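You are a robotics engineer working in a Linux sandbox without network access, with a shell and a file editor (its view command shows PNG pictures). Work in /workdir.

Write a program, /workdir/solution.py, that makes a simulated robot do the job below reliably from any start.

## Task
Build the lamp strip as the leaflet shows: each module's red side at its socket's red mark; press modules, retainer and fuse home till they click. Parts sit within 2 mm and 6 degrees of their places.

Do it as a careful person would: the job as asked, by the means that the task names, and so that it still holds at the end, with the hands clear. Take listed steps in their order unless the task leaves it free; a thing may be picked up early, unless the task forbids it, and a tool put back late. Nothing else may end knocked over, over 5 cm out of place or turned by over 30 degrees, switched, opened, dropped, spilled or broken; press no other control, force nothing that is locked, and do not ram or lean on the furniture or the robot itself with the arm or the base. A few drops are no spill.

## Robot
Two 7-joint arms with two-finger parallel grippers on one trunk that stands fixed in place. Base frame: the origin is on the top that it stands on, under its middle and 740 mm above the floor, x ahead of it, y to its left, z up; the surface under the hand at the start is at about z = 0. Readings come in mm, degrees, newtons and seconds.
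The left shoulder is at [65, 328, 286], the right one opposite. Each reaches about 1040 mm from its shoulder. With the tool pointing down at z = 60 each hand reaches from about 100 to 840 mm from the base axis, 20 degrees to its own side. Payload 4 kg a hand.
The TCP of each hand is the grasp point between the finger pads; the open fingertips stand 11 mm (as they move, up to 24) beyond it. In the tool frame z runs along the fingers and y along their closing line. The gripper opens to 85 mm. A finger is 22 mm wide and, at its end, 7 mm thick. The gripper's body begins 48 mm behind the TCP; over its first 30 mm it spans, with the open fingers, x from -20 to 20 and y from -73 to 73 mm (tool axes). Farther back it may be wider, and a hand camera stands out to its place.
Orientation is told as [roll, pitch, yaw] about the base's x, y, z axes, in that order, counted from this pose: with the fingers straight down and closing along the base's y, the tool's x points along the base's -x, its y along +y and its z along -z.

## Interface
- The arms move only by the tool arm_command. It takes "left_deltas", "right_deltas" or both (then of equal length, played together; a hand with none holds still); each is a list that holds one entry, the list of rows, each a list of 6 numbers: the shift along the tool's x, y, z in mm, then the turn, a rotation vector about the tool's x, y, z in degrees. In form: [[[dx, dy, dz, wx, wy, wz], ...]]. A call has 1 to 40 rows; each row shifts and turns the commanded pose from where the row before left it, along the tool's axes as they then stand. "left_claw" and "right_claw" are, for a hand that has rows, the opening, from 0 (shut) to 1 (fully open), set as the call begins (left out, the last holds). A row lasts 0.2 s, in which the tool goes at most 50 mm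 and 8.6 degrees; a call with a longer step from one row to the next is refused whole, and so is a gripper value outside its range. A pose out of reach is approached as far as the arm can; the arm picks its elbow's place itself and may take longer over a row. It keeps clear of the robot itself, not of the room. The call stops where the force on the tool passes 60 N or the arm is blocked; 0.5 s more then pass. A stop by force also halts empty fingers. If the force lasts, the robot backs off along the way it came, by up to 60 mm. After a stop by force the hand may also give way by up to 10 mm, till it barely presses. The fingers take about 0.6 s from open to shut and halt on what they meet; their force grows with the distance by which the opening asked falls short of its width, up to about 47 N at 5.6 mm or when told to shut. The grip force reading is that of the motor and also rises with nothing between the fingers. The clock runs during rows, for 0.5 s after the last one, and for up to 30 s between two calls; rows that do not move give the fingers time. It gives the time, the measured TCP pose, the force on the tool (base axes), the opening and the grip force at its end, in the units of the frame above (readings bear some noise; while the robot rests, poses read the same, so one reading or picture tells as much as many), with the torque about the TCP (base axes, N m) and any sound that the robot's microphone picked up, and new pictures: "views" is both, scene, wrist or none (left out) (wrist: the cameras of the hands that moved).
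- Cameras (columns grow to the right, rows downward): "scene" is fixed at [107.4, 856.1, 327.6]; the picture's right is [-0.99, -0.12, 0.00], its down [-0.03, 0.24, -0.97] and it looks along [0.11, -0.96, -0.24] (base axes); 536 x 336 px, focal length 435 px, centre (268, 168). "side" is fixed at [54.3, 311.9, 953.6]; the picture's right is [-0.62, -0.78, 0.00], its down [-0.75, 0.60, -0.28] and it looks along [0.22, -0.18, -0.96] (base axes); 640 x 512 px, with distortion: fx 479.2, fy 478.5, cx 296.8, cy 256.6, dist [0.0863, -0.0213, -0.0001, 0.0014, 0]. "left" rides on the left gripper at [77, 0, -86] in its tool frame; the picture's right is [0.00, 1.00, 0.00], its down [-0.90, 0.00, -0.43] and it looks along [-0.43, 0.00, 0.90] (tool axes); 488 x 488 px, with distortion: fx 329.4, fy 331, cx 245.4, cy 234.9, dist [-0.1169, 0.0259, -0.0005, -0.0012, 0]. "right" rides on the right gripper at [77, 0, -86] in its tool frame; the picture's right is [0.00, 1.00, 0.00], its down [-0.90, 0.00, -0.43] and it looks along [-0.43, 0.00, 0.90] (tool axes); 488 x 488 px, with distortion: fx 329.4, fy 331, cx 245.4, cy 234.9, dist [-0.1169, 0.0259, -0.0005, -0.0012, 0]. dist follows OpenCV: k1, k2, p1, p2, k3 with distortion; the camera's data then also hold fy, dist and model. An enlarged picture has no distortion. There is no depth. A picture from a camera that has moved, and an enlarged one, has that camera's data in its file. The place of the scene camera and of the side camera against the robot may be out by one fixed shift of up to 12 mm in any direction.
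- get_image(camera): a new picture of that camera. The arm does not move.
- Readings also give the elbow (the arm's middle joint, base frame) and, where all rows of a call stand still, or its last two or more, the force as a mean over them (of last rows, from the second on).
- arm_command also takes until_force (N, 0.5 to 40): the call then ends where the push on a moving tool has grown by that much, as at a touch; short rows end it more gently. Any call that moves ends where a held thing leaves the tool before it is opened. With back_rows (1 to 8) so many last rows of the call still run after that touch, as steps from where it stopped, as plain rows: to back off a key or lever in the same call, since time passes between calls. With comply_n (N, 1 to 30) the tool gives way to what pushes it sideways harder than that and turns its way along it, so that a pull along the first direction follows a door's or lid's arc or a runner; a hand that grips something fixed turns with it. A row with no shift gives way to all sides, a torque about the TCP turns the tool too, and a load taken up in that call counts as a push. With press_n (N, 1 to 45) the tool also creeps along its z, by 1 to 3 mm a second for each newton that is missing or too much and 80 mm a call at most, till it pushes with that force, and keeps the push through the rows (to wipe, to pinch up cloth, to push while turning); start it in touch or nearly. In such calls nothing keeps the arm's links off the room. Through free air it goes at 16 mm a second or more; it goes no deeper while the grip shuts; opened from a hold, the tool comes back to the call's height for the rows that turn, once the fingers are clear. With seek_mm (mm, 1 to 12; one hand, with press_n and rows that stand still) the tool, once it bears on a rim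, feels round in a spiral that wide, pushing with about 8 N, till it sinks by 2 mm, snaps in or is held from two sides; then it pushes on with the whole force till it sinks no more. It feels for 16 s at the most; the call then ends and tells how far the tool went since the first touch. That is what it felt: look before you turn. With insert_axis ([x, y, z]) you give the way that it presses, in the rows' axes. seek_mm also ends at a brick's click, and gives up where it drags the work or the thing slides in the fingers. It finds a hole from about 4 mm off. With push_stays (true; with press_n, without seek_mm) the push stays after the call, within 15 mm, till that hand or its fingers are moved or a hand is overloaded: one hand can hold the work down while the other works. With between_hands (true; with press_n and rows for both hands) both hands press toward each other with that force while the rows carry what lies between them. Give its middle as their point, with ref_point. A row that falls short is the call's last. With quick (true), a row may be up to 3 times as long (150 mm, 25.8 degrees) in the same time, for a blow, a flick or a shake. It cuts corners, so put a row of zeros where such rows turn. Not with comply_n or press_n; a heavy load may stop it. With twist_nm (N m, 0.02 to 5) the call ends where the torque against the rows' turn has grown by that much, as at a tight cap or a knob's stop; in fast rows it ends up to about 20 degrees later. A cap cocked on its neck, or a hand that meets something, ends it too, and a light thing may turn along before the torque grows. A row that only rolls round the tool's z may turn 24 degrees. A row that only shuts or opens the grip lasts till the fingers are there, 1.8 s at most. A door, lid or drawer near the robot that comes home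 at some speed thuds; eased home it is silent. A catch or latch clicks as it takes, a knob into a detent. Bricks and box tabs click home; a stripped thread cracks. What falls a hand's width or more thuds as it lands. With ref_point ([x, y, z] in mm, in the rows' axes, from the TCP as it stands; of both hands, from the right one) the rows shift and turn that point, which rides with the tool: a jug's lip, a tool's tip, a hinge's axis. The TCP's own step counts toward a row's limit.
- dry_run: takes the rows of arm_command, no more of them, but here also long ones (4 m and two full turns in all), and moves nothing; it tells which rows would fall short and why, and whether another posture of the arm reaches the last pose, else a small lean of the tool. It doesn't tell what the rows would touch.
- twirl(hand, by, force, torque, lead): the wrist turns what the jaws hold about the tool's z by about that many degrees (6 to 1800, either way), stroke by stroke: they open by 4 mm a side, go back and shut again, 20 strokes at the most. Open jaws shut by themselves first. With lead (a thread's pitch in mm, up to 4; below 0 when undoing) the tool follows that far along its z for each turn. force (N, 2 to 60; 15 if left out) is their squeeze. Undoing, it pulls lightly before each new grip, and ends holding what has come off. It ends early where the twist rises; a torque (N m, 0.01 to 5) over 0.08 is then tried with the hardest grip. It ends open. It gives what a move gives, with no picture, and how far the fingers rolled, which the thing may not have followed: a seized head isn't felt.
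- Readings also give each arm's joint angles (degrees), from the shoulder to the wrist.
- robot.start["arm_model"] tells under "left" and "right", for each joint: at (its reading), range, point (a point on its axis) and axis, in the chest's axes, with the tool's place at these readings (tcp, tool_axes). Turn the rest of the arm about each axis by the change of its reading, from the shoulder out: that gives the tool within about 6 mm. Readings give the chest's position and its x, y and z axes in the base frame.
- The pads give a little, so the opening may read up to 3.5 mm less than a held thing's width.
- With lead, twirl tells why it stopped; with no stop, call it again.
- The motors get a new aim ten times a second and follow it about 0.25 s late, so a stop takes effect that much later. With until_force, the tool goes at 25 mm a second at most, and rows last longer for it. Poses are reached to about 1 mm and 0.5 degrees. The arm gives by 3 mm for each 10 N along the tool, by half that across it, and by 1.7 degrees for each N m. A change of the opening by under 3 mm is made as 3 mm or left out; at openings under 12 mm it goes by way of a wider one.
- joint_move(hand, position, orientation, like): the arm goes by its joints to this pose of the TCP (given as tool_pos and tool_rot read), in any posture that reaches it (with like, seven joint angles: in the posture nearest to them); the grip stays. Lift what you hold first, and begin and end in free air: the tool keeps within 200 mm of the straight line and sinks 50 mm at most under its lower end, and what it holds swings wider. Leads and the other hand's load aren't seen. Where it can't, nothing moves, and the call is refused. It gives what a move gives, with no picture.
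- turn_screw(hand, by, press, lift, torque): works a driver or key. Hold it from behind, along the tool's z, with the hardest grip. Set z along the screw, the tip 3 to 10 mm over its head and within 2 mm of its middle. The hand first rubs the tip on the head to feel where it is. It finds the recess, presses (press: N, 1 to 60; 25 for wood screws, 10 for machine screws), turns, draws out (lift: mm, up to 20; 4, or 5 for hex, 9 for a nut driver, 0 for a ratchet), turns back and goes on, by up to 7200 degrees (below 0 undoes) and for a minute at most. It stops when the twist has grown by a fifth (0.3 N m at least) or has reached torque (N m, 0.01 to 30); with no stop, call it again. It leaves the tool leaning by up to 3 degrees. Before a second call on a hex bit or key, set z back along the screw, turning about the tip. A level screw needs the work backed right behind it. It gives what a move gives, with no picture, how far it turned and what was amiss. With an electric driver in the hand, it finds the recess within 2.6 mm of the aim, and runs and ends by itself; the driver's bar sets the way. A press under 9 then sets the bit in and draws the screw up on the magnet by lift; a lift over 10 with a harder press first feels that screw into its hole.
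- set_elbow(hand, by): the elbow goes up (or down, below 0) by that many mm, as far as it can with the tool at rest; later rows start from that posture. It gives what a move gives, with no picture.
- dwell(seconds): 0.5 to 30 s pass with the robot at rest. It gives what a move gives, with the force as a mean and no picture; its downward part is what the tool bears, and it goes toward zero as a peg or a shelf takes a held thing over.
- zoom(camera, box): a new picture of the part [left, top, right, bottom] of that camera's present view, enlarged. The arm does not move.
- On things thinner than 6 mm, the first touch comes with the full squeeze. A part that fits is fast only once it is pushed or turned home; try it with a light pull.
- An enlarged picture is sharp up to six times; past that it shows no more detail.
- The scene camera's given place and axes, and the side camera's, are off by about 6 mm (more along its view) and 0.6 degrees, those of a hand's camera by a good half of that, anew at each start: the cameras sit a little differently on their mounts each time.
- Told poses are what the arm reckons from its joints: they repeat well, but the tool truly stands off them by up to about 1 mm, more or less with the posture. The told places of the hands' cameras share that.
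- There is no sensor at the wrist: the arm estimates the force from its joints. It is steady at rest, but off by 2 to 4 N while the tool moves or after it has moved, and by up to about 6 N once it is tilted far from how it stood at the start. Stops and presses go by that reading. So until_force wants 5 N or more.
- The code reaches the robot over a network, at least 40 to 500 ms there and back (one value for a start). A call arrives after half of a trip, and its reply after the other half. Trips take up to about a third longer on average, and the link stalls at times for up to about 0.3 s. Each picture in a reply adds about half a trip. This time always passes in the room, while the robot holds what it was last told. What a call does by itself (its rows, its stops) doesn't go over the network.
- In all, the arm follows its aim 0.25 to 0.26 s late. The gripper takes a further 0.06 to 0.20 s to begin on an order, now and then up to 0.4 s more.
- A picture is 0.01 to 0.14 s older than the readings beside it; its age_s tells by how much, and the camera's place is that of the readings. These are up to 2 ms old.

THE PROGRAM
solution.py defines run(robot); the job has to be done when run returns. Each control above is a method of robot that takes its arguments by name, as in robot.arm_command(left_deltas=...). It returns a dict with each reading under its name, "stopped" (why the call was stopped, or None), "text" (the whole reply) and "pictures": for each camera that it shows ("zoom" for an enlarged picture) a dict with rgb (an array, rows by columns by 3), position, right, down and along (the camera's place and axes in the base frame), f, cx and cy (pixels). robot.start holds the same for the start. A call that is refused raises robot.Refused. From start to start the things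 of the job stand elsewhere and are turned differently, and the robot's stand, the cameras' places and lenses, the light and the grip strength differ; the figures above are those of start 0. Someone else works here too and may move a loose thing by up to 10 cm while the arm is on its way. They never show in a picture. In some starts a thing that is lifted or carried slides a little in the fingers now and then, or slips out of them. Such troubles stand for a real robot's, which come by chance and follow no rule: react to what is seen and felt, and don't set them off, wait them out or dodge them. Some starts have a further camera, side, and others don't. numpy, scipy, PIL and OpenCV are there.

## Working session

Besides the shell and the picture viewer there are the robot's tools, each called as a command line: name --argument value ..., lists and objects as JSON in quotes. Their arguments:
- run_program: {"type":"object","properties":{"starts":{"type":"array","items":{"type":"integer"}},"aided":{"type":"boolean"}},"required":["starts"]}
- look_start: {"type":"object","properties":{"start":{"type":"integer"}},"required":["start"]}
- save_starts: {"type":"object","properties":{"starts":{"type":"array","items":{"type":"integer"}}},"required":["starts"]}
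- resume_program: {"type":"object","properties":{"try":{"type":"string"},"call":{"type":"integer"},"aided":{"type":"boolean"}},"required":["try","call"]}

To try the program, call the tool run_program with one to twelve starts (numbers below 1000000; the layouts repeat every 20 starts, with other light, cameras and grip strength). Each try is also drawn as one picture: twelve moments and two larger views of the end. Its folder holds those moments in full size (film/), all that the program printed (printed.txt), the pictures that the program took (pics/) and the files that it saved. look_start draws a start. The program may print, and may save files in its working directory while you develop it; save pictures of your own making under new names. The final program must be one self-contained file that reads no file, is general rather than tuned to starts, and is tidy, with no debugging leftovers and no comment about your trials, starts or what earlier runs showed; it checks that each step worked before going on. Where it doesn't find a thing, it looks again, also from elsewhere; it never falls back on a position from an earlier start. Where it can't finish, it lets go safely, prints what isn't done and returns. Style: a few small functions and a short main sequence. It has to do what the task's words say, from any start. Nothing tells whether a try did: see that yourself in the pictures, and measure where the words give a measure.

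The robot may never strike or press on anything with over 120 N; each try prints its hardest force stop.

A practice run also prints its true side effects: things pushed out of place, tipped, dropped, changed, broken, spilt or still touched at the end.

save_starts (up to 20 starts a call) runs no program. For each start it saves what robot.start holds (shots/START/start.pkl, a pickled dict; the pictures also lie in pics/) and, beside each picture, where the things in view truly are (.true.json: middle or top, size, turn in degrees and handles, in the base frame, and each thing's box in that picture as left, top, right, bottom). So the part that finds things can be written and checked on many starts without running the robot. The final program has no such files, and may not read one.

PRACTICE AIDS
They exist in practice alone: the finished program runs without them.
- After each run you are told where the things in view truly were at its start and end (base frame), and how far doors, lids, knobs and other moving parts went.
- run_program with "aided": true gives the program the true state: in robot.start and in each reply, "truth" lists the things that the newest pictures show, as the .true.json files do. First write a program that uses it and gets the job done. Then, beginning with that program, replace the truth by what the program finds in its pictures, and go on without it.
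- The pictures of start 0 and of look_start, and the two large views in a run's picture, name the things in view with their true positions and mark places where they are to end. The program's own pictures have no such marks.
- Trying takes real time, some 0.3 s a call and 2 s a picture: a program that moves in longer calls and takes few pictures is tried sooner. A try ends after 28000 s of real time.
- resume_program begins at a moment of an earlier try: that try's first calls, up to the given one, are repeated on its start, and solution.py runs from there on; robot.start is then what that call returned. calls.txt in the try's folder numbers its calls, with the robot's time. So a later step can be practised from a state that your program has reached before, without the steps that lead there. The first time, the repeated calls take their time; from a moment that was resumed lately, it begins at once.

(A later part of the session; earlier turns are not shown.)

View /tmp/a.png

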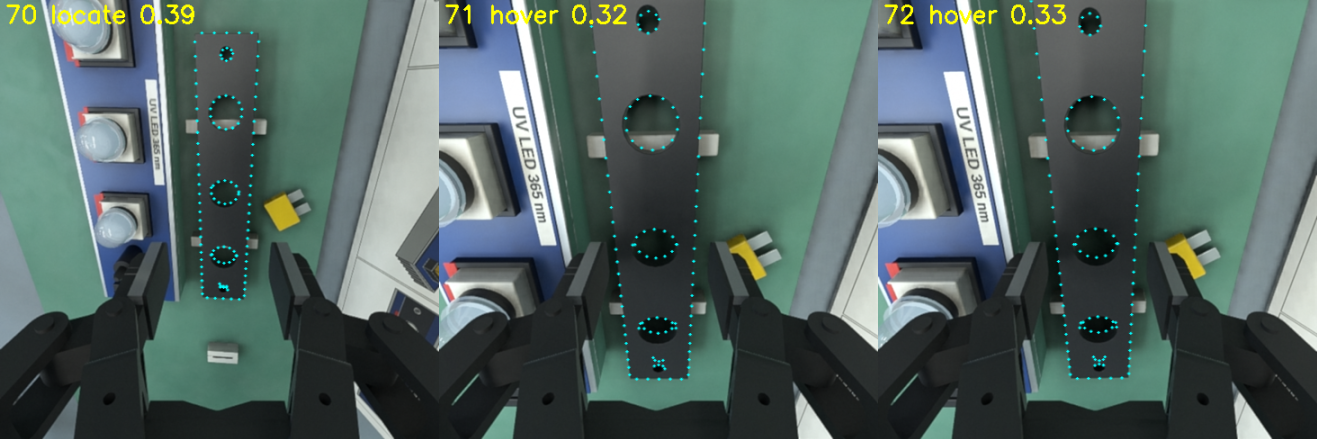

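```bash
cd /workdir; ls; ls dev; cat dev/build.sh; wc -l dev/p*.py
```

```text
dev
pics
runs
shots
solution.py
start0
build.sh
data.py
drop_hook.txt
drops.py
lib0.py
mont.py
ns.py
p1_arm.py
p2_sight.py
p3_bench.py
p4_grasp.py
p5_work.py
resume_head.txt
sum.sh
t1.py
t2.py
t3.py
t4.py
t5.py
t6.py
t_28.py
t_cal.py
t_dump.py
t_fuse.py
t_geo.py
t_heldret.py
t_lens.py
t_lens2.py
t_moves.py
t_parts.py
t_plan.py
t_stray.py
#!/bin/bash
cd /workdir
if [ "$1" = final ]; then cat dev/p[0-9]_*.py | grep -v '#dbg$' > solution.py; else cat dev/p[0-9]_*.py > solution.py; [ -n "$1" ] && echo "$1" >> solution.py; fi
python3 -c "import solution" && wc -l solution.py; rm -rf __pycache__
  278 dev/p1_arm.py
  222 dev/p2_sight.py
  188 dev/p3_bench.py
  138 dev/p4_grasp.py
  291 dev/p5_work.py
 1117 total
```

```bash
cd /workdir; cat dev/p1_arm.py dev/p2_sight.py
```

```text
"""Builds the lamp strip: three modules, three lenses, the retainer, the fuse.

Lengths are in mm, angles in degrees; a pose is a 4 x 4 matrix in the base frame.
"""
import itertools
import re
from contextlib import suppress
from dataclasses import dataclass, replace
from functools import lru_cache

import cv2
import numpy as np
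from numpy.linalg import inv, norm
from scipy import ndimage
from scipy.optimize import least_squares
from scipy.spatial.transform import Rotation


LOG, DUMP = [], []  #dbg
def note(*words): LOG.append(' '.join(str(np.round(w, 2)) if isinstance(w, (float, np.ndarray, tuple)) else str(w) for w in words))  #dbg
def dump(view, **more): DUMP.append(dict(view.__dict__, rgb=cv2.imencode('.png', view.rgb.astype(np.uint8))[1], **more))  #dbg
np.set_printoptions(suppress=True)  #dbg
class Trouble(Exception):
    """A step did not work out, and may be tried anew."""


class Stuck(Exception):
    """A part is in the strip but not rightly so."""


# ---------------------------------------------------------------- poses

def frame(shift=(0, 0, 0), turn=(0, 0, 0)):
    pose = np.eye(4)
    pose[:3, :3] = Rotation.from_rotvec(turn, degrees=True).as_matrix()
    pose[:3, 3] = shift
    return pose


def level(x, y, z, yaw=0):
    return frame((x, y, z), (0, 0, yaw))


def raised(pose, by):
    return level(0, 0, by) @ pose


def apply(pose, points):
    return np.asarray(points, float) @ pose[:3, :3].T + pose[:3, 3]


def turn_of(pose):
    return Rotation.from_matrix(pose[:3, :3]).as_rotvec(degrees=True)


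def offset(pose, goal):
    """Distance and angle between two poses."""
    change = inv(pose) @ goal
    return norm(change[:3, 3]), norm(turn_of(change))


def heading(vector):
    return np.degrees(np.arctan2(vector[1], vector[0]))


def wrap(angle):
    return (angle + 180) % 360 - 180


def pointing_down(position, yaw, lean=0):
    """Tool pose with its camera side toward yaw; lean swings the fingertips toward that side."""
    return level(*position, yaw) @ frame(turn=(0, -lean, 0)) @ frame(turn=(180, 0, 0))


def rows_between(start, goal, step, turn_step):
    """Rows that take the tool straight from start to goal."""
    change = inv(start) @ goal
    shift, turn = change[:3, 3], turn_of(change)
    count = int(np.ceil(max(norm(shift) / step, norm(turn) / turn_step, 1e-3)))
    return [(np.r_[apply(frame(turn=-turn * i / count), shift), turn] / count).tolist() for i in range(count)]


# ---------------------------------------------------------------- arms

UPPER_ARM, FOREARM, WRIST_TO_TCP = 420.8, 314.4, 309.5
TOOL_TO_CAMERA = frame((77, 0, -86), (0, -25.5, 0)) @ level(0, 0, 0, 90)
PICTURE = 488
TRAVEL_Z = 135
STILL = [0.0] * 6


def on_high(pose):
    return raised(pose, max(0, TRAVEL_Z - pose[2, 3]))


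class View:
    """An enlarged picture of a hand camera, with the poses of camera and tool."""

    def __init__(self, picture, mount):
        self.rgb = picture['rgb'].astype(np.float32)
        self.told = frame(picture['position'])
        axes = np.c_[picture['right'], picture['down'], picture['along']]
        self.told[:3, :3] = Rotation.from_matrix(axes).as_matrix()
        self.tool = self.told @ inv(TOOL_TO_CAMERA)
        self.camera = self.told @ mount
        self.focal = picture['f']
        self.centre = np.array([picture['cx'], picture['cy']]) - 0.5

    def pixels(self, seen):
        return seen[..., :2] / np.maximum(seen[..., 2:], 1) * self.focal + self.centre

    def project(self, points):
        return self.pixels(apply(inv(self.camera), points))

    def colours(self, pixels):
        """Colours at these pixels; NaN outside the picture."""
        where = [pixels[..., 1], pixels[..., 0]]
        return np.stack([ndimage.map_coordinates(self.rgb[..., i], where, order=1, cval=np.nan)
                         for i in range(3)], axis=-1)


class Hand:
    def __init__(self, robot, side):
        self.robot, self.side, self.reply = robot, side, robot.start
        feet = {name: np.add(arm['point'][0], robot.start['chest position'])[:2]
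                for name, arm in robot.start['arm_model'].items() if name in ('left', 'right')}
        self.shoulder = np.r_[feet[side], robot.start['chest position'][2]]
        self.posts = np.array([(0, 0), *feet.values()])     # the columns that bear trunk and arms
        self.outward = 1 if side == 'left' else -1
        self.mount = np.eye(4)
        self.heard = ''

    def call(self, control, **arguments):
        """Runs a control of the robot, and notes what was heard meanwhile."""
        try:
            reply = getattr(self.robot, control)(**arguments)
        except self.robot.Refused as refusal:
            raise Trouble(f'{control} was refused: {refusal}') from refusal
        self.heard += ''.join(re.findall('heard: .*', reply['text']))
        if 'heard' in reply['text'] or reply.get('stopped'): note('     >>', reply.get('clock'), str(reply.get('stopped')).split('; the commanded')[0], [l for l in reply['text'].splitlines() if 'heard' in l])  #dbg
        return reply

    @property
    def clicked(self):
        """Whether a catch has snapped shut and not popped open again."""
        return self.heard.rfind('snap') > self.heard.rfind('pop')

    @property
    def twisted(self):
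        """Whether the arm has left the posture with the elbow up."""
        _, lift, twist, *_ = self.reading('joint angles')
        return lift < 0 or abs(twist) > 75

    def reading(self, name):
        return self.reply[f'{self.side}_{name}']

    @property
    def pose(self):
        pose = frame(self.reading('tool_pos'))
        pose[:3, :3] = Rotation.from_euler('xyz', self.reading('tool_rot'), degrees=True).as_matrix()
        return pose @ frame(turn=(0, 180, 0))

    def joints(self, pose):
        """Joint angles for a pose with the elbow straight up, or None out of reach."""
        reach = pose[:3, 3] - WRIST_TO_TCP * pose[:3, 2] - self.shoulder
        far = norm(reach)
        if not 252 < far < 722:
            return None
        elbow = np.arccos((far ** 2 - UPPER_ARM ** 2 - FOREARM ** 2) / (2 * UPPER_ARM * FOREARM))
        lift = np.arccos(reach[2] / far) - np.arcsin(FOREARM * np.sin(elbow) / far)
        forearm = Rotation.from_euler('ZY', [np.radians(heading(reach)), lift + elbow]).as_matrix()
        wrist = Rotation.from_matrix(forearm.T @ pose[:3, :3] * [-1, -1, 1])
        twist, bend, roll = wrist.as_euler('ZYZ', degrees=True)
        if abs(twist) > 90:
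            twist, bend, roll = wrap(twist + 180), -bend, wrap(roll + 180)
        sign = self.outward
        return [-sign * heading(reach), np.degrees(lift), 0, np.degrees(elbow), sign * twist, bend, sign * roll]

    def strain(self, pose):
        """Small where the arm stands at ease in this pose; infinite near the ends of its joints."""
        angles = self.joints(pose)
        if angles is None or abs(angles[5]) > 113 or max(abs(angles[6]), abs(self.roll(pose))) > 160:
            return np.inf
        return float(np.sum((np.subtract(angles[3:], (90, 0, 45, 0)) / (50, 80, 70, 130)) ** 4))

    def bearing(self, position):
        return heading(position[:2] - self.shoulder[:2])

    def roll(self, pose):
        """How far the camera side is turned from pointing away from the shoulder."""
        return wrap(heading(pose[:3, 1]) + 90 - self.bearing(pose[:3, 3]))

    def route(self, start, goal):
        """Poses from start to goal, over the things on the table and clear of the wrist's stop."""
        ends = [on_high(start), on_high(goal)]
        rolls = [self.roll(pose) for pose in ends]
        between = []
        if norm(ends[0][:3, 3] - ends[1][:3, 3]) > 150 or abs(rolls[0] - rolls[1]) > 90:
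            for share in (1 / 3, 2 / 3):
                position = ends[0][:3, 3] * (1 - share) + ends[1][:3, 3] * share
                out = position[:2] - self.shoulder[:2]
                position[:2] += out * (np.clip(norm(out), 290, 660) / norm(out) - 1)
                yaw = self.bearing(position) + rolls[0] * (1 - share) + rolls[1] * share
                between.append(pointing_down(position, yaw))
        return [ends[0], *between, ends[1], goal]

    def rows(self, poses, step=35, turn_step=8):
        poses = [self.pose, *poses]
        return [row for a, b in zip(poses, poses[1:]) if not np.allclose(a, b, atol=1e-4)
                for row in rows_between(a, b, step, turn_step)]

    def can_follow(self, poses):
        with suppress(Trouble):
            reply = self.call('dry_run', **{f'{self.side}_deltas': [self.rows(poses, 300, 90)]})
            if 'fall short' in reply['text']: note('    DRY', reply['text'][:200], self.reading('joint angles'))  #dbg
            return 'fall short' not in reply['text']
        return False

    def command(self, rows, gap=None, **options):
        """Plays rows; says whether they ran to their end."""
        if gap is not None:
            options[f'{self.side}_claw'] = float(np.clip(gap / 85, 0, 1))
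        self.reply = self.call('arm_command', **{f'{self.side}_deltas': [rows]}, **options)
        return not self.reply['stopped']

    def move(self, *poses, step=35, **options):
        """Goes through the poses; says whether it came to the last one unhindered."""
        rows = self.rows(poses, step) or [STILL]
        if not all(self.command(rows[first:first + 40], **options) for first in range(0, len(rows), 40)):
            return False
        shift, turn = offset(self.pose, poses[-1])
        return shift < 20 and turn < 4

    def rise(self):
        """Goes up to the height for travel; hemmed in by a post, it first steps away from that."""
        for _ in range(4):
            if self.move(on_high(self.pose), step=15):
                return
            away = min(self.pose[:2, 3] - self.posts, key=norm)
            self.move(level(*away * 25 / norm(away), 0) @ self.pose, until_force=8)

    def travel(self, goal, **options):
        if not self.move(*self.route(self.pose, goal), **options):
            raise Trouble(f'the {self.side} hand did not arrive ({self.reply["stopped"]})')

    def straighten(self, goal):
        """Goes to a pose by the joints, into the posture with the elbow straight up."""
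        angles = Rotation.from_matrix((goal @ frame(turn=(0, 180, 0)))[:3, :3]).as_euler('xyz', degrees=True)
        self.reply = self.call('joint_move', hand=self.side, position=goal[:3, 3].tolist(),
                               orientation=angles.tolist(), like=[float(a) for a in self.joints(goal)])

    def unfold(self):
        self.move(raised(self.pose, 380 - self.pose[2, 3]))
        place = self.shoulder + [380, 0, 0]
        self.straighten(pointing_down((*place[:2], 380), np.sign(self.roll(self.pose)) * 90))

    def park(self):
        """Takes hand and elbow out of the other arm's way."""
        place = self.shoulder + [250, 350 * self.outward, 0]
        goal = pointing_down((*place[:2], 280), self.bearing(place))
        self.travel(goal)
        with suppress(Trouble):
            self.straighten(goal)

    def zoom(self, box=(0, 0, PICTURE, PICTURE)):
        reply = self.call('zoom', camera=self.side, box=[int(edge) for edge in box])
        return View(reply['pictures']['zoom'], self.mount)

    def look(self, point, radius):
        """A picture of what lies within radius of a point."""
        lens = self.robot.start['pictures'][self.side]
        seen = apply(inv(self.pose @ TOOL_TO_CAMERA @ self.mount), point)
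        slope = seen[:2] / seen[2]
        pixel = lens['f'] * slope * (1 + lens['dist'][0] * slope @ slope) + [lens['cx'], lens['cy']]
        half = np.clip(lens['f'] * radius / seen[2], PICTURE / 12, PICTURE / 2)
        pixel = np.clip(pixel, half, PICTURE - half)
        return self.zoom([*(pixel - half), *(pixel + half)])



# ---------------------------------------------------------------- what the things look like

BRIGHT, DARK = (.3, .3, .4), (-.2, -.5, -.3)
RED, YELLOW, PURPLE, BLUE, GOLD = (1, -.6, -.4), (.6, .4, -1), (0, -1, 1), (-.6, -.4, 0), (.6, .4, 0)
NOT_CYAN, NOT_BLUE, UNLIKE = (1.6, -1.1, -.7), (.3, 0, -1), (0, 0, 0)


def rectangle(x, y, length, width, step):
    """Points round a rectangle, with their outward normals."""
    def spread(size):
        count = max(2, round(size / step))
        return (np.arange(count) - (count - 1) / 2) * (size - 1.5) / count
    return np.array([(x + t, y + s * width / 2, 0, s) for s in (-1, 1) for t in spread(length)]
                    + [(x + s * length / 2, y + t, s, 0) for s in (-1, 1) for t in spread(width)])


def circle(x, diameter, count):
    normals = np.exp(2j * np.pi * np.arange(count) / count).view(float).reshape(-1, 2)
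    return np.c_[normals * diameter / 2 + [x, 0], normals]


def arc(diameter, side):
    """The third of a circle that lies toward +x or -x."""
    outline = circle(0, diameter, 48)
    return outline[outline[:, 2] * side > .45]


def hole(outline):
    return outline * [1, 1, -1, -1]


def without(outline, *normal):
    return outline[outline[:, 2:] @ normal < .9]


def wall(outline, colour, bottom, top=None):
    """Edges of a shape that has more of a colour than what lies round it. The camera sees
    the bottom edge of a wall that faces it and the top edge of one that faces away."""
    return np.c_[outline, np.tile([bottom, bottom if top is None else top, *colour], (len(outline), 1))]


def block(length, width, bottom, top, x=0, y=0):
    return np.array([[x - length / 2, y - width / 2, bottom], [x + length / 2, y + width / 2, top]])


@dataclass(eq=False)
class Kind:
    name: str
    edges: np.ndarray   # x, y, normal (2), bottom, top, colour (3)
    blocks: list        # the room that it takes
    period: int         # it looks the same after this turn
    cell: float         # grid on which it is searched
    sure: float         # share of its edges that have to agree with a picture
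    base: float = 0     # height of its origin over the mat
    tilt: float = .3    # how far from level it may stand

    @property
    def radius(self):
        return norm(self.edges[:, :2], axis=1).max()

    def freedom(self, height):
        return 10, 10, height, self.tilt, self.tilt, 10


@dataclass(eq=False)
class Thing:
    kind: Kind
    pose: np.ndarray

    @property
    def place(self):
        return self.pose[:3, 3]


SOCKETS, PEGS, HOLDER = (-80, -20, 40), (-116, 76), 110
MAT_Z = 6

_corners = rectangle(0, 0, 29.66, 29.66, 3.5)
_corners = _corners[(abs(_corners[:, :2]).min(axis=1) > 7) & (_corners[:, 1] > -12)]
_stripe = rectangle(0, -13.98, 30, 2.34, 3)
_blades = np.vstack([rectangle(x, -16.1, 7.85, 11.3, 2.5) for x in (-6.95, 6.95)])

SINK = Kind('heat sink', np.vstack(
    [wall(rectangle(0, 0, 255, 64, 14), BLUE, 0), wall(rectangle(-20, 27, 70, 7, 9), BRIGHT, 0),
     wall(rectangle(HOLDER, 0, 17.6, 34, 5), NOT_BLUE, 0, 13)]
    + [wall(without(rectangle(x, -22.6, 30, 6, 5), 0, 1), RED, 0) for x in SOCKETS]
    + [wall(without(rectangle(x, 0, 36.8, 36.8, 9), 0, -1), NOT_BLUE, 0, 4.5) for x in SOCKETS]
    + [wall(rectangle(x + dx, 0, 5, 14, 7), GOLD, 0) for x in SOCKETS for dx in (-7, 7)]),
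    [block(260, 72, -32, 0), block(157, 37, 0, 4.5, -20), block(18, 34, 0, 13, HOLDER)]
    + [block(15, 15, 0, 23.4, x) for x in PEGS] + [block(7, 7, 0, 36, x) for x in PEGS], 360, 3, .3, 31.6)
MODULE = Kind('module', np.vstack([
    wall(rectangle(0, 0, 11, 11, 3), PURPLE, 14.2), wall(circle(0, 25.45, 16), DARK, 14.2, 20),
    wall(hole(circle(0, 20.4, 12)), DARK, 14.2, 20), wall(_corners, BRIGHT, 13.6),
    wall(_stripe[(_stripe[:, 3] < 0) | (_stripe[:, 3] > 0) & (abs(_stripe[:, 0]) > 6)], RED, 14.2)]),
    [block(30, 30, 0, 14), block(24, 24, 0, 20)], 360, 1.5, .5, tilt=8)
LENS = Kind('lens', wall(circle(0, 27, 36), BRIGHT, 8), [block(27, 27, 0, 8), block(21, 21, 0, 25)], 1, 1.5, .62)
HELD_LENS = replace(LENS, sure=.6, edges=np.vstack([      # as seen from its +x side, between the fingers
    wall(arc(26.9, 1), BRIGHT, 8), wall(hole(arc(22.05, 1)), BRIGHT, 8.2), wall(arc(19.55, -1), BRIGHT, 19.9)]))
RETAINER = Kind('retainer', np.vstack(
    [wall(rectangle(0, 0, 214, 40, 8), NOT_CYAN, 0, 8)]
    + [wall(hole(circle(x, 23, 14)), NOT_CYAN, 0, 8) for x in (-60, 0, 60)]
    + [wall(hole(circle(x, 8, 8)), NOT_CYAN, 0, 8) for x in (-96, 96)]),
    [block(214, 40, 0, 8)], 180, 3, .35, 12, tilt=3)
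FUSE = Kind('fuse', np.vstack([
    wall(rectangle(0, 0, 28.6, 19.7, 3), YELLOW, 8.8, 8.3), wall(without(_blades, 0, 1), (.7, 0, .3), 5)]),
    [block(29, 20, 0, 9), block(22, 12, 4, 5, 0, -16)], 360, 1.5, .65, tilt=2)
_ends = rectangle(0, .1, 27, 19.8, 3)
HELD_FUSE = replace(FUSE, sure=.5, edges=np.vstack([      # the pads hide its sides; its blades are mirrors
    wall(_ends[_ends[:, 3] != 0], YELLOW, 1, 8.3), wall(without(_blades, 0, 1), UNLIKE, 5)]))
STAND = Kind('stand', np.vstack([wall(rectangle(0, 0, 34, 18, 4), BRIGHT, 13),
                                 wall(rectangle(0, 0, 22, 3, 4), DARK, 13)]), [block(34, 18, 0, 13)], 180, 1.5, .8)


# ---------------------------------------------------------------- finding things in pictures

def slopes(view, grid, bottom, top, *colour):
    """At each point of a level grid, the way out of such a wall as a complex number up to 1."""
    toward = (view.camera[:2, 3] - grid[..., :2]) @ [1, 1j]
    field = 0
    for height, side in ((bottom, 1), (top, -1)):
        shade = view.colours(view.project(grid + [0, 0, height])) @ colour
        fall = -np.nan_to_num(ndimage.gaussian_filter(shade, .7, (1, 0)) + 1j * ndimage.gaussian_filter(shade, .7, (0, 1)))
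        field = field + fall / (abs(fall) + 4) * (side * (fall * toward.conj()).real > 0)
    return field.astype(np.complex64)


def search(views, kind, z, low, high, count):
    """Level poses between two corners at which the pictures together look most like the thing."""
    rim = int(kind.radius / kind.cell) + 2
    xs, ys = (np.arange(a - rim * kind.cell, b + rim * kind.cell, kind.cell) for a, b in zip(low, high))
    grid = np.stack(np.meshgrid(xs, ys, z, indexing='ij'), axis=-1)[:, :, 0]
    fields = {look: sum(slopes(view, grid, *look) for view in views) for look in set(map(tuple, kind.edges[:, 4:]))}
    rows, columns = len(xs) - 2 * rim, len(ys) - 2 * rim
    best, best_yaw = np.full((rows, columns), -np.inf), np.zeros((rows, columns))
    for yaw in np.arange(0, kind.period, np.degrees(2 * kind.cell / kind.radius)):
        turn, score = np.exp(1j * np.radians(yaw)), 0
        for edge in kind.edges:
            spot, normal = complex(*edge[:2]) * turn / kind.cell, complex(*edge[2:4]) * turn
            i, j = rim + round(spot.real), rim + round(spot.imag)
            score += (fields[tuple(edge[4:])][i:i + rows, j:j + columns] * np.complex64(normal.conjugate())).real
        best_yaw[score > best] = yaw
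        best = np.maximum(best, score)
    peaks = np.argwhere(best == ndimage.maximum_filter(best, 2 * round(8 / kind.cell) + 1))
    peaks = sorted(map(tuple, peaks), key=lambda peak: -best[peak])[:count]
    return [level(xs[i + rim], ys[j + rim], z, best_yaw[i, j]) for i, j in peaks]


def trace(view, edges, pose, reach):
    """Finds a thing's edges within reach of where they should lie. Gives a function that tells,
    for a pose of the thing in the camera's frame, by how many mm it misses each of them."""
    eye = apply(inv(pose), view.camera[:3, 3])
    faces = np.sum((eye[:2] - edges[:, :2]) * edges[:, 2:4], axis=1) > 0
    points = np.c_[edges[:, :2], np.where(faces, edges[:, 4], edges[:, 5])]
    pixels = view.project(apply(pose, points))
    along = view.project(apply(pose, points + np.c_[-edges[:, 3], edges[:, 2], 0 * faces] * .1)) - pixels
    along /= np.maximum(norm(along, axis=1, keepdims=True), 1e-9)
    across = along[:, ::-1] * [-1, 1] * np.sign(eye[2] - points[:, 2:])
    scale = view.focal / norm(eye - points, axis=1)
    blur = max(1, view.focal / 700)
    span = reach * np.median(scale) + 2 * blur
    steps = np.arange(-span, span, blur / 2)
    lines = pixels[:, None] + across[:, None] * steps[:, None]
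    colours = np.mean([view.colours(lines + along[:, None] * blur * i) for i in (-1, 0, 1)], axis=0)
    light = colours ** 2 / (2 * np.nan_to_num(colours, nan=128).mean(axis=(1, 2), keepdims=True) + 1)
    falls = np.nan_to_num(-ndimage.gaussian_filter1d(light, 1.5, axis=1, order=1, mode='nearest'))
    fall = np.where(edges[:, 6:].any(axis=1)[:, None], np.einsum('esc,ec->es', falls, edges[:, 6:]), norm(falls, axis=2) / 2)
    crest = (fall[:, 1:-1] > fall[:, :-2]) & (fall[:, 1:-1] >= fall[:, 2:]) & (fall[:, 1:-1] > 1.2)
    peak = (crest * fall[:, 1:-1] * np.exp(-(steps[1:-1] / span) ** 2)).argmax(axis=1) + 1
    seen = crest.any(axis=1)
    before, top, after = (fall[np.arange(len(fall)), peak + i] for i in (-1, 0, 1))
    offset = steps[peak] + (before - after) / np.minimum(before - 2 * top + after, -1e-6) * blur / 4
    found = pixels + across * offset[:, None]
    return lambda local: (np.sum((view.pixels(apply(local, points)) - found) * across, axis=1) / scale)[seen]


def settle(misses, freedom, tolerance, change):
    """The change, small against freedom, that best does away with most misses."""
    def costs(trial):
        return np.r_[tolerance * np.arctan(misses(trial) / tolerance), .3 * trial / freedom]
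    return least_squares(costs, change, x_scale=freedom, max_nfev=12).x


def fit(view, kind, pose, freedom, reach=3, pivot=None):
    """Lays a thing's edges onto the picture; gives the share that agree and the pose. Freedom
    tells how far it may be shifted along and turned about each axis of the pivot (or its own)."""
    pivot = pose if pivot is None else pivot
    to_camera, from_pivot = inv(view.camera) @ pivot, inv(pivot) @ pose
    grain = max(.3, .5 * norm(to_camera[:3, 3]) / view.focal)

    def placed(change):
        return to_camera @ frame(change[:3], change[3:]) @ from_pivot

    change = np.zeros(6)
    for span in np.geomspace(reach, 1.5 * grain, 5):
        misses = trace(view, kind.edges, view.camera @ placed(change), span)
        change = settle(lambda trial: misses(placed(trial)), np.array(freedom, float), span / 2, change)
    return np.sum(abs(misses(placed(change))) < grain) / len(kind.edges), view.camera @ placed(change)


def fit_mount(views, poses):
    """How a camera truly sits on its hand, from views of the sink and its pose in each."""
    traces = [trace(view, SINK.edges, pose, .6) for view, pose in zip(views, poses)]
    sink = level(*poses[0][:3, 3], heading(poses[0][:3, 0]))

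    def misses(change):
        mount, placed = frame(change[:3], change[3:6]), sink @ frame(change[6:9], change[9:])
        return np.concatenate([miss(inv(view.told @ mount) @ placed) for view, miss in zip(views, traces)])

    change = np.zeros(12)
    for tolerance in (20, 2, .3):
        change = settle(misses, np.array([10, 10, 10, 2, 2, 2, 20, 20, 20, .3, .3, 5]), tolerance, change)
    return frame(change[:3], change[3:6]), sink @ frame(change[6:9], change[9:]), np.median(abs(misses(change)))


def red_side_back(view, pose):
    """The one of a module's four like poses that has its red side toward -y."""
    def redness(turned):
        stripe = apply(turned, [(x, -14, 14.2) for x in (-12, -9, 9, 12)])
        return np.nansum(view.colours(view.project(stripe)) @ RED)
    return max((pose @ level(0, 0, 0, yaw) for yaw in range(0, 360, 90)), key=redness)
```

```bash
cd /workdir; cat dev/p3_bench.py dev/p4_grasp.py
```

```text
def find(view, kind, z, low, high, count):
    """Fits the thing at the likeliest places of a picture; gives the share and the pose of each fit."""
    return [fit(view, kind, pose, kind.freedom(3), 4) for pose in search([view], kind, z, low, high, count)]


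def best_first(matches, kind):
    return [pose for share, pose in sorted(matches, key=lambda match: -match[0]) if share >= kind.sure]


def find_laid_out(views, kind):
    """Poses at which any of the pictures shows the thing at its usual height."""
    return best_first([match for view in views
                       for match in find(view, kind, MAT_Z + kind.base, (0, -480), (560, 560), 8)], kind)


def find_fallen(views, kind, middle):
    """Poses at any height near a place at which two of the pictures agree in showing the thing."""
    def agreement(pose):
        fits = [fit(view, kind, pose, kind.freedom(.5), 4) for view in views]
        return np.mean(sorted(share / (1 + (offset(pose, fitted)[0] / 5) ** 2) for share, fitted in fits)[-2:])
    return best_first([(agreement(pose), pose) for z in range(MAT_Z, 82, 4)
                       for pose in search(views, kind, z, middle - 170, middle + 170, 3)], kind)


def find_mat(views):
    """The green mat's pose (y along its length, x away from the robot) and its size."""
    grid = np.stack(np.meshgrid(np.arange(0, 700, 2), np.arange(-600, 700, 2), MAT_Z), axis=-1)[:, :, 0]
    green = np.zeros(grid.shape[:2], bool)
    for view in views:
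        green |= view.colours(view.project(grid)) @ (-.5, .88, -.5) > 0
    patches = ndimage.label(ndimage.binary_opening(green, iterations=4))[0]
    if not patches.any():
        raise Trouble('the mat is not to be seen')
    mat = patches == np.bincount(patches.ravel())[1:].argmax() + 1
    middle, size, yaw = cv2.minAreaRect(np.float32(grid[mat][:, :2]))
    yaw += 90 * (size[0] > size[1])
    return level(*middle, 0, (yaw + 90) % 180 - 90), sorted(size)


def like(pose, former, period):
    """Of the poses in which a thing looks the same, the one nearest to its former one."""
    turn = heading((inv(pose) @ former)[:3, 0])
    return pose @ level(0, 0, 0, period * round(turn / period))


# ---------------------------------------------------------------- the bench

PARTS = {RETAINER: 1, MODULE: 3, FUSE: 1, STAND: 1, LENS: 3}
STATIONS = {'right': [(290, 110), (400, -40)], 'left': [(400, 120), (290, -30)]}


def clearance(points, things):
    """How far the points stay from the things; nothing fits under a thing."""
    least = np.inf
    for thing in things:
        local = apply(inv(thing.pose), points)
        for low, high in thing.kind.blocks:
            outside = np.maximum(low[:2] - local[:, :2], local[:, :2] - high[:2]).max(axis=1)
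            least = min(least, np.maximum(outside, local[:, 2] - high[2]).min())
    return least


def apart(pose, things):
    """How far the middle of a pose lies from the things, seen from above."""
    return clearance([(*pose[:2, 3], -50)], things)


def fixture(pose, *blocks):
    return Thing(Kind('fixture', None, blocks, 0, 0, 0), pose)


class Bench:
    """The two hands, of which one works at a time, and what is known to lie before them."""

    def __init__(self, robot):
        self.hands = [Hand(robot, side) for side in STATIONS]
        self.working = self.way = None
        self.sink = Thing(replace(SINK), None)
        self.loose, self.fixtures, self.ground, self.rests = [], [], [], []
        self.built = []         # the parts in the strip, with poses in the sink's frame
        self.dropped = set()    # the kinds of which a part may have fallen

    def use(self, hand):
        if self.working not in (None, hand):
            self.working.park()
        self.working = hand
        if hand.twisted:
            note('UNFOLD', hand.side, hand.reading('joint angles'))  #dbg
            hand.unfold()
        return hand

    def besides(self, thing):
        return [other for other in (self.sink, *self.loose, *self.fixtures) if other is not thing]

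    def twins(self, kind):
        """All known parts of a kind, loose or built in."""
        built = [Thing(part.kind, self.sink.pose @ part.pose) for part in self.built]
        return [thing for thing in self.loose + built if thing.kind is kind]

    def overview(self, shift):
        views = []
        for hand in sorted(self.hands, key=lambda hand: hand is not self.working):
            for station in STATIONS[hand.side]:
                self.use(hand).travel(pointing_down((*np.add(station, shift), 330), -90 * hand.outward, 25.5), gap=85)
                views.append(hand.zoom())
                dump(views[-1], tag='survey', kind='lens', part=np.eye(4), share=0)  #dbg
        return views

    def lay_out(self, mat, size):
        """Notes what stands fast: the table, the mat, the leaflet behind it and the robot's posts."""
        self.mat, self.mat_size = mat, size
        self.ground = [fixture(mat, block(4000, 4000, -1, 0), block(*size, 0, MAT_Z))]
        leaflet = mat @ frame((size[0] / 2 + 15, 0, 0), (0, -58, 0))
        self.fixtures = [fixture(leaflet, block(330, size[1], -1, 0, 165)),
                         *(fixture(level(*post, 0), block(96, 96, 0, 400)) for post in self.hands[0].posts)]

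    def note_parts(self, views, kind):
        fallen = find_fallen(views, kind, self.sink.place[:2]) if kind in self.dropped else []
        for index, pose in enumerate(fallen + find_laid_out(views, kind)):
            others = self.fixtures + self.twins(kind) if index < len(fallen) else self.besides(None)
            if len(self.twins(kind)) < PARTS[kind] and apart(pose, others) > 5:
                self.loose.append(Thing(kind, pose))
                note('found', kind.name, index < len(fallen), pose[:3, 3].round(1), round(heading(pose[:3, 0])))  #dbg

    def survey(self, shift=(0, 0)):
        """Looks over the whole bench and notes where everything is."""
        views = self.overview(shift)
        self.lay_out(*find_mat(views))
        sinks = [pose for pose in find_laid_out(views, self.sink.kind) if apart(pose, self.fixtures) > 5]
        if not sinks:
            raise Trouble('the heat sink is not to be seen')
        self.sink.pose, self.loose = sinks[0], []
        for kind, count in PARTS.items():
            if len(self.twins(kind)) < count:
                self.note_parts(views, kind)
        self.rests = self.rests or [replace(thing) for thing in self.twins(RETAINER)]

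    def is_on_sink(self, thing):
        return apart(thing.pose, [self.sink]) < 5

    def locate(self, hand, thing):
        """Measures a thing from where the hand is; if it has been moved, looks round for it."""
        kind, wide, (*middle, z) = thing.kind, hand.zoom(), thing.place
        fits = [fit(wide, kind, thing.pose, kind.freedom(5), 5)]
        if thing is self.sink or not self.is_on_sink(thing):
            fits += [(share, pose) for share, pose in find(wide, kind, z, np.add(middle, -130), np.add(middle, 130), 6)
                     if apart(pose, self.besides(thing)) > 5]
        poses = best_first([(share + .05 * (norm(pose[:2, 3] - middle) < 10), pose) for share, pose in fits], kind)
        if not poses:
            dump(wide, tag='lost', kind=kind.name, part=thing.pose, share=0)  #dbg
            raise Trouble(f'the {kind.name} is no longer where it was')
        pose = poses[0]
        view = wide if kind.radius > 50 else hand.look(pose[:3, 3], 40)
        if kind is MODULE:
            pose = red_side_back(view, fit(view, kind, pose, kind.freedom(5), 2)[1])
        share, pose = fit(view, kind, pose, kind.freedom(5), 2)
        note('located', kind.name, share, pose[:3, 3].round(1), round(heading(pose[:3, 0]), 1), 'moved', norm(pose[:2, 3] - middle))  #dbg
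        dump(view, tag='locate', kind=kind.name, part=pose, share=share)  #dbg
        if share < kind.sure:
            raise Trouble(f'the {kind.name} does not look as it should')
        thing.pose = like(pose, thing.pose, kind.period)

    def calibrate(self, hand):
        """Finds how the hand's camera truly sits, from three views of the sink."""
        self.use(hand).mount = np.eye(4)
        views, poses = [], []
        for roll, leans, z in ((0, (25, -20), 170), (-90, (0, 15), 170), (90, (0, 15), 150)):
            yaw = hand.bearing(self.sink.place) + roll
            choice = [pointing_down((*self.sink.place[:2], z), yaw, lean) for lean in leans]
            hand.travel(next((pose for pose in choice if hand.strain(pose) < 3), choice[-1]), gap=85)
            self.locate(hand, self.sink)
            views.append(hand.look(self.sink.place, 100))
            poses.append(fit(views[-1], SINK, self.sink.pose, (5, 5, 5, 1, 1, 3), 2)[1])
        mount, sink, miss = fit_mount(views, poses)
        note('mount', hand.side, mount[:3, 3].round(1), turn_of(mount), sink[:3, 3].round(1), round(miss, 3))  #dbg
        if miss > .2 or norm(mount[:3, 3]) > 20:
            raise Trouble(f'the views of the {hand.side} camera do not agree')
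        hand.mount, self.sink.pose = mount, sink

    def built_in(self, part, seat):
        """Notes a part as done: it takes room on the sink and hides some of its edges."""
        kind = self.sink.kind
        kind.edges = kind.edges[[clearance([edge[[0, 1, 5]]], [Thing(part.kind, seat)]) > 0 for edge in kind.edges]]
        kind.blocks = kind.blocks + [np.sort(apply(seat, corners), axis=0) for corners in part.kind.blocks]
        self.loose.remove(part)
        self.built.append(Thing(part.kind, seat))


# ---------------------------------------------------------------- choosing a grasp

def fingertip(gap):
    """How far the fingertips stand beyond the TCP."""
    return np.sqrt(57 ** 2 - (gap / 2 - 6.3) ** 2) - 33


@lru_cache
def hand_shape(gap):
    """Points on the outside of fingers, gripper, camera and wrist, in the tool frame."""
    profile = ((0, 0), (0, 3.5), (0, 7), (8, 9), (16, 12), (27, 14), (38, 14), (50, 25), (18, 0), (24, 0))
    points = [(x * (1 if back else .8), s * (gap / 2 + out), fingertip(gap) - back)
              for x in np.linspace(-11, 11, 5) for s in (-1, 1) for back, out in profile]
    points += [(x, s * (gap / 2 + out), fingertip(gap) - 3) for x in (-11, 11) for s in (-1, 1) for out in (0, 7)]
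    points += itertools.product((-20, 0, 20), np.linspace(-73, 73, 11), (-48, -78))
    points += itertools.product((55, 75, 95), (-16, 0, 16), (-70, -100))
    points += [(*rim[:2], z) for rim in circle(0, 100, 10) for z in range(-85, -350, -40)]
    return np.array(points, float)


@dataclass
class Grasp:
    pose: np.ndarray    # of the tool, in the part's frame
    width: float
    cost: float


def grasp(width, yaw, lean, low, high, x=0, y=0, cost=0):
    """Pads that touch a part between the heights low and high, round the place x, y."""
    pose = pointing_down((0, 0, 0), yaw, lean)
    pad = apply(pose, [(a, 0, fingertip(width) - b) for a in np.linspace(-11, 11, 23) for b in range(38)
                       if norm([max(abs(a) - 8, 0), max(3 - b, 0)]) <= 3])
    touch = pad[pad[:, 2] <= pad[:, 2].min() + high - low].mean(axis=0)
    return Grasp(level(x - touch[0], y - touch[1], low - pad[:, 2].min()) @ pose, width,
                 cost + (norm([x, y]) + abs(lean) / 3) / 5)


QUARTERS, LEANS = range(0, 360, 90), (0, -12, 12, -24, 24, -36, 36, -48, 48)
GRASPS_TO_BUILD = {
    MODULE: [grasp(30, yaw, 0, 6.3, 14) for yaw in QUARTERS],
    LENS: [grasp(21.6, yaw, 0, 9, 17) for yaw in range(0, 360, 15)],
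    RETAINER: [grasp(40, yaw, 0, low, 8, x, cost=cost) for low, cost in ((-8, 0), (1, 4))
               for x in (0, -25, 25) for yaw in (0, 180)],
    FUSE: [grasp(29, -90, lean, 1.2, 9, 0, 4.5, (60 - lean) / 3) for lean in (60, 53, 46)]}
GRASPS_TO_SHIFT = {
    MODULE: [grasp(30, yaw, lean, 3.5, 14) for yaw in QUARTERS for lean in LEANS]
    + [grasp(25.4, yaw, lean, 14.8, 20, cost=4) for yaw in range(0, 360, 30) for lean in LEANS],
    LENS: [grasp(21.6, yaw, lean, 9, 17) for yaw in range(0, 360, 30) for lean in LEANS],
    RETAINER: [grasp(40, yaw, lean, .8, 8, x) for yaw in (0, 180) for lean in LEANS for x in (0, -45, 45, -90, 90)],
    FUSE: [grasp(29, yaw, lean, 1, 9, 0, y) for yaw in (90, 270) for lean in LEANS for y in (0, -7, 7)]
    + [grasp(32, yaw, lean, 1, 9, x, -6, 3) for yaw in (0, 180) for lean in LEANS for x in (0, -5, 5)]}


@dataclass
class Way:
    """How a hand takes a part and where it leaves it."""
    cost: float
    hand: Hand
    part: Thing
    grasp: Grasp
    gaps: tuple         # opening of the fingers to take it and to leave it
    goal: np.ndarray
    final: bool = True
    origin: np.ndarray = None   # where it was lifted from

    def tool(self, pose):
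        return pose @ self.grasp.pose

    def is_in_reach(self):
        hand, take, leave = self.hand, self.tool(self.part.pose), self.tool(self.goal)
        return hand.can_follow(hand.route(hand.pose, take) + hand.route(take, leave))


def room(bench, hand, part, pose, grasp):
    """How hard it is to have the fingers round a part at this pose, and how far to open them."""
    tool, others = pose @ grasp.pose, bench.besides(part)
    strain = hand.strain(tool) + hand.strain(on_high(tool))
    floor = min(0, clearance([pose[:3, 3]], bench.ground)) - 1
    for play in (7, 4.5, 2.5, 1.5) if strain < np.inf else ():
        points = apply(tool, hand_shape(grasp.width + 2 * play))
        free = clearance(points, others)
        if free > 1.2 and clearance(points, bench.ground) > floor:
            cramped = clearance(apply(tool, hand_shape(grasp.width)), others) < 0
            by_post = max(0, 90 - norm(points[:, None, :2] - hand.posts, axis=2).min())
            return strain + 3 / free + (7 - play) / 2 + 8 * cramped + by_post / 4, grasp.width + 2 * play
    return np.inf, 0


def ways(bench, part, pose, grasps, goals):
    """For each hand and grasp, the two best ways to bring a part from this pose to one of the goals."""
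    for hand, grasp in itertools.product(bench.hands, grasps):
        take, first_gap = room(bench, hand, part, pose, grasp)
        ends = [(*room(bench, hand, part, goal, grasp), goal) for goal in goals if take < np.inf]
        for leave, last_gap, goal in sorted(ends, key=lambda end: end[0])[:2]:
            if leave < np.inf:
                cost = take + leave + grasp.cost + (hand is not bench.working)
                yield Way(cost, hand, part, grasp, (first_gap, last_gap), goal)


def least_cost(choice):
    return min((way.cost for way in choice), default=np.inf)


def detours(bench, part, seats):
    """The ways to shift a part to a free place on the mat from which it is easily built in."""
    width, length = np.subtract(bench.mat_size, 70) / 2
    others = bench.besides(part) + bench.rests * (part.kind is not RETAINER)
    places = [bench.mat @ level(x, y, MAT_Z) for x in np.linspace(-width, width, 6) for y in np.linspace(-length, length, 15)]
    places = sorted((place for place in places if apart(place, others) > part.kind.radius + 30),
                    key=lambda place: offset(place, bench.sink.pose)[0])[:24]
    spots = [place @ level(0, 0, 0, yaw) for place in places for yaw in range(0, part.kind.period, 30)]
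    costs = [least_cost(ways(bench, part, spot, GRASPS_TO_BUILD[part.kind][:4], seats)) for spot in spots]
    good = [spots[i] for i in np.argsort(costs)[:20] if costs[i] < min(costs) + 3]
    return [replace(way, cost=way.cost + min(costs) + 3, final=False)
            for way in ways(bench, part, part.pose, GRASPS_TO_SHIFT[part.kind], good)]


def options(bench, parts, seats):
    """The ways to get on with one of the parts, the easiest first."""
    direct = [way for part in parts for way in ways(bench, part, part.pose, GRASPS_TO_BUILD[part.kind], seats)]
    direct.sort(key=lambda way: way.cost)
    yield from [way for way in direct if way.cost <= 6][:20]
    harder = [way for way in direct if way.cost > 6] + [way for part in parts for way in detours(bench, part, seats)]
    yield from sorted(harder, key=lambda way: way.cost)[:60]


def choose(bench, kind, seats):
    """The easiest way to get on with a part of this kind that an arm can follow."""
    parts = [thing for thing in bench.loose if thing.kind is kind]
    for way in options(bench, list(filter(bench.is_on_sink, parts)) or parts, seats):
        bench.use(way.hand)
        hand, take, leave = way.hand, way.tool(way.part.pose), way.tool(way.goal); note('  try', hand.side, way.cost)  #dbg
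        if way.is_in_reach():
            note('way', kind.name, way.final, hand.side, 'cost', way.cost, way.gaps, way.part.place.round(), way.goal[:3, 3].round(), 'lean', round(np.degrees(np.arccos(-way.grasp.pose[2, 2]))), np.round(hand.joints(take)), np.round(hand.joints(leave)))  #dbg
            return way
    raise Trouble(f'no hand can take the {kind.name}' if parts else f'no {kind.name} is to be seen')
```

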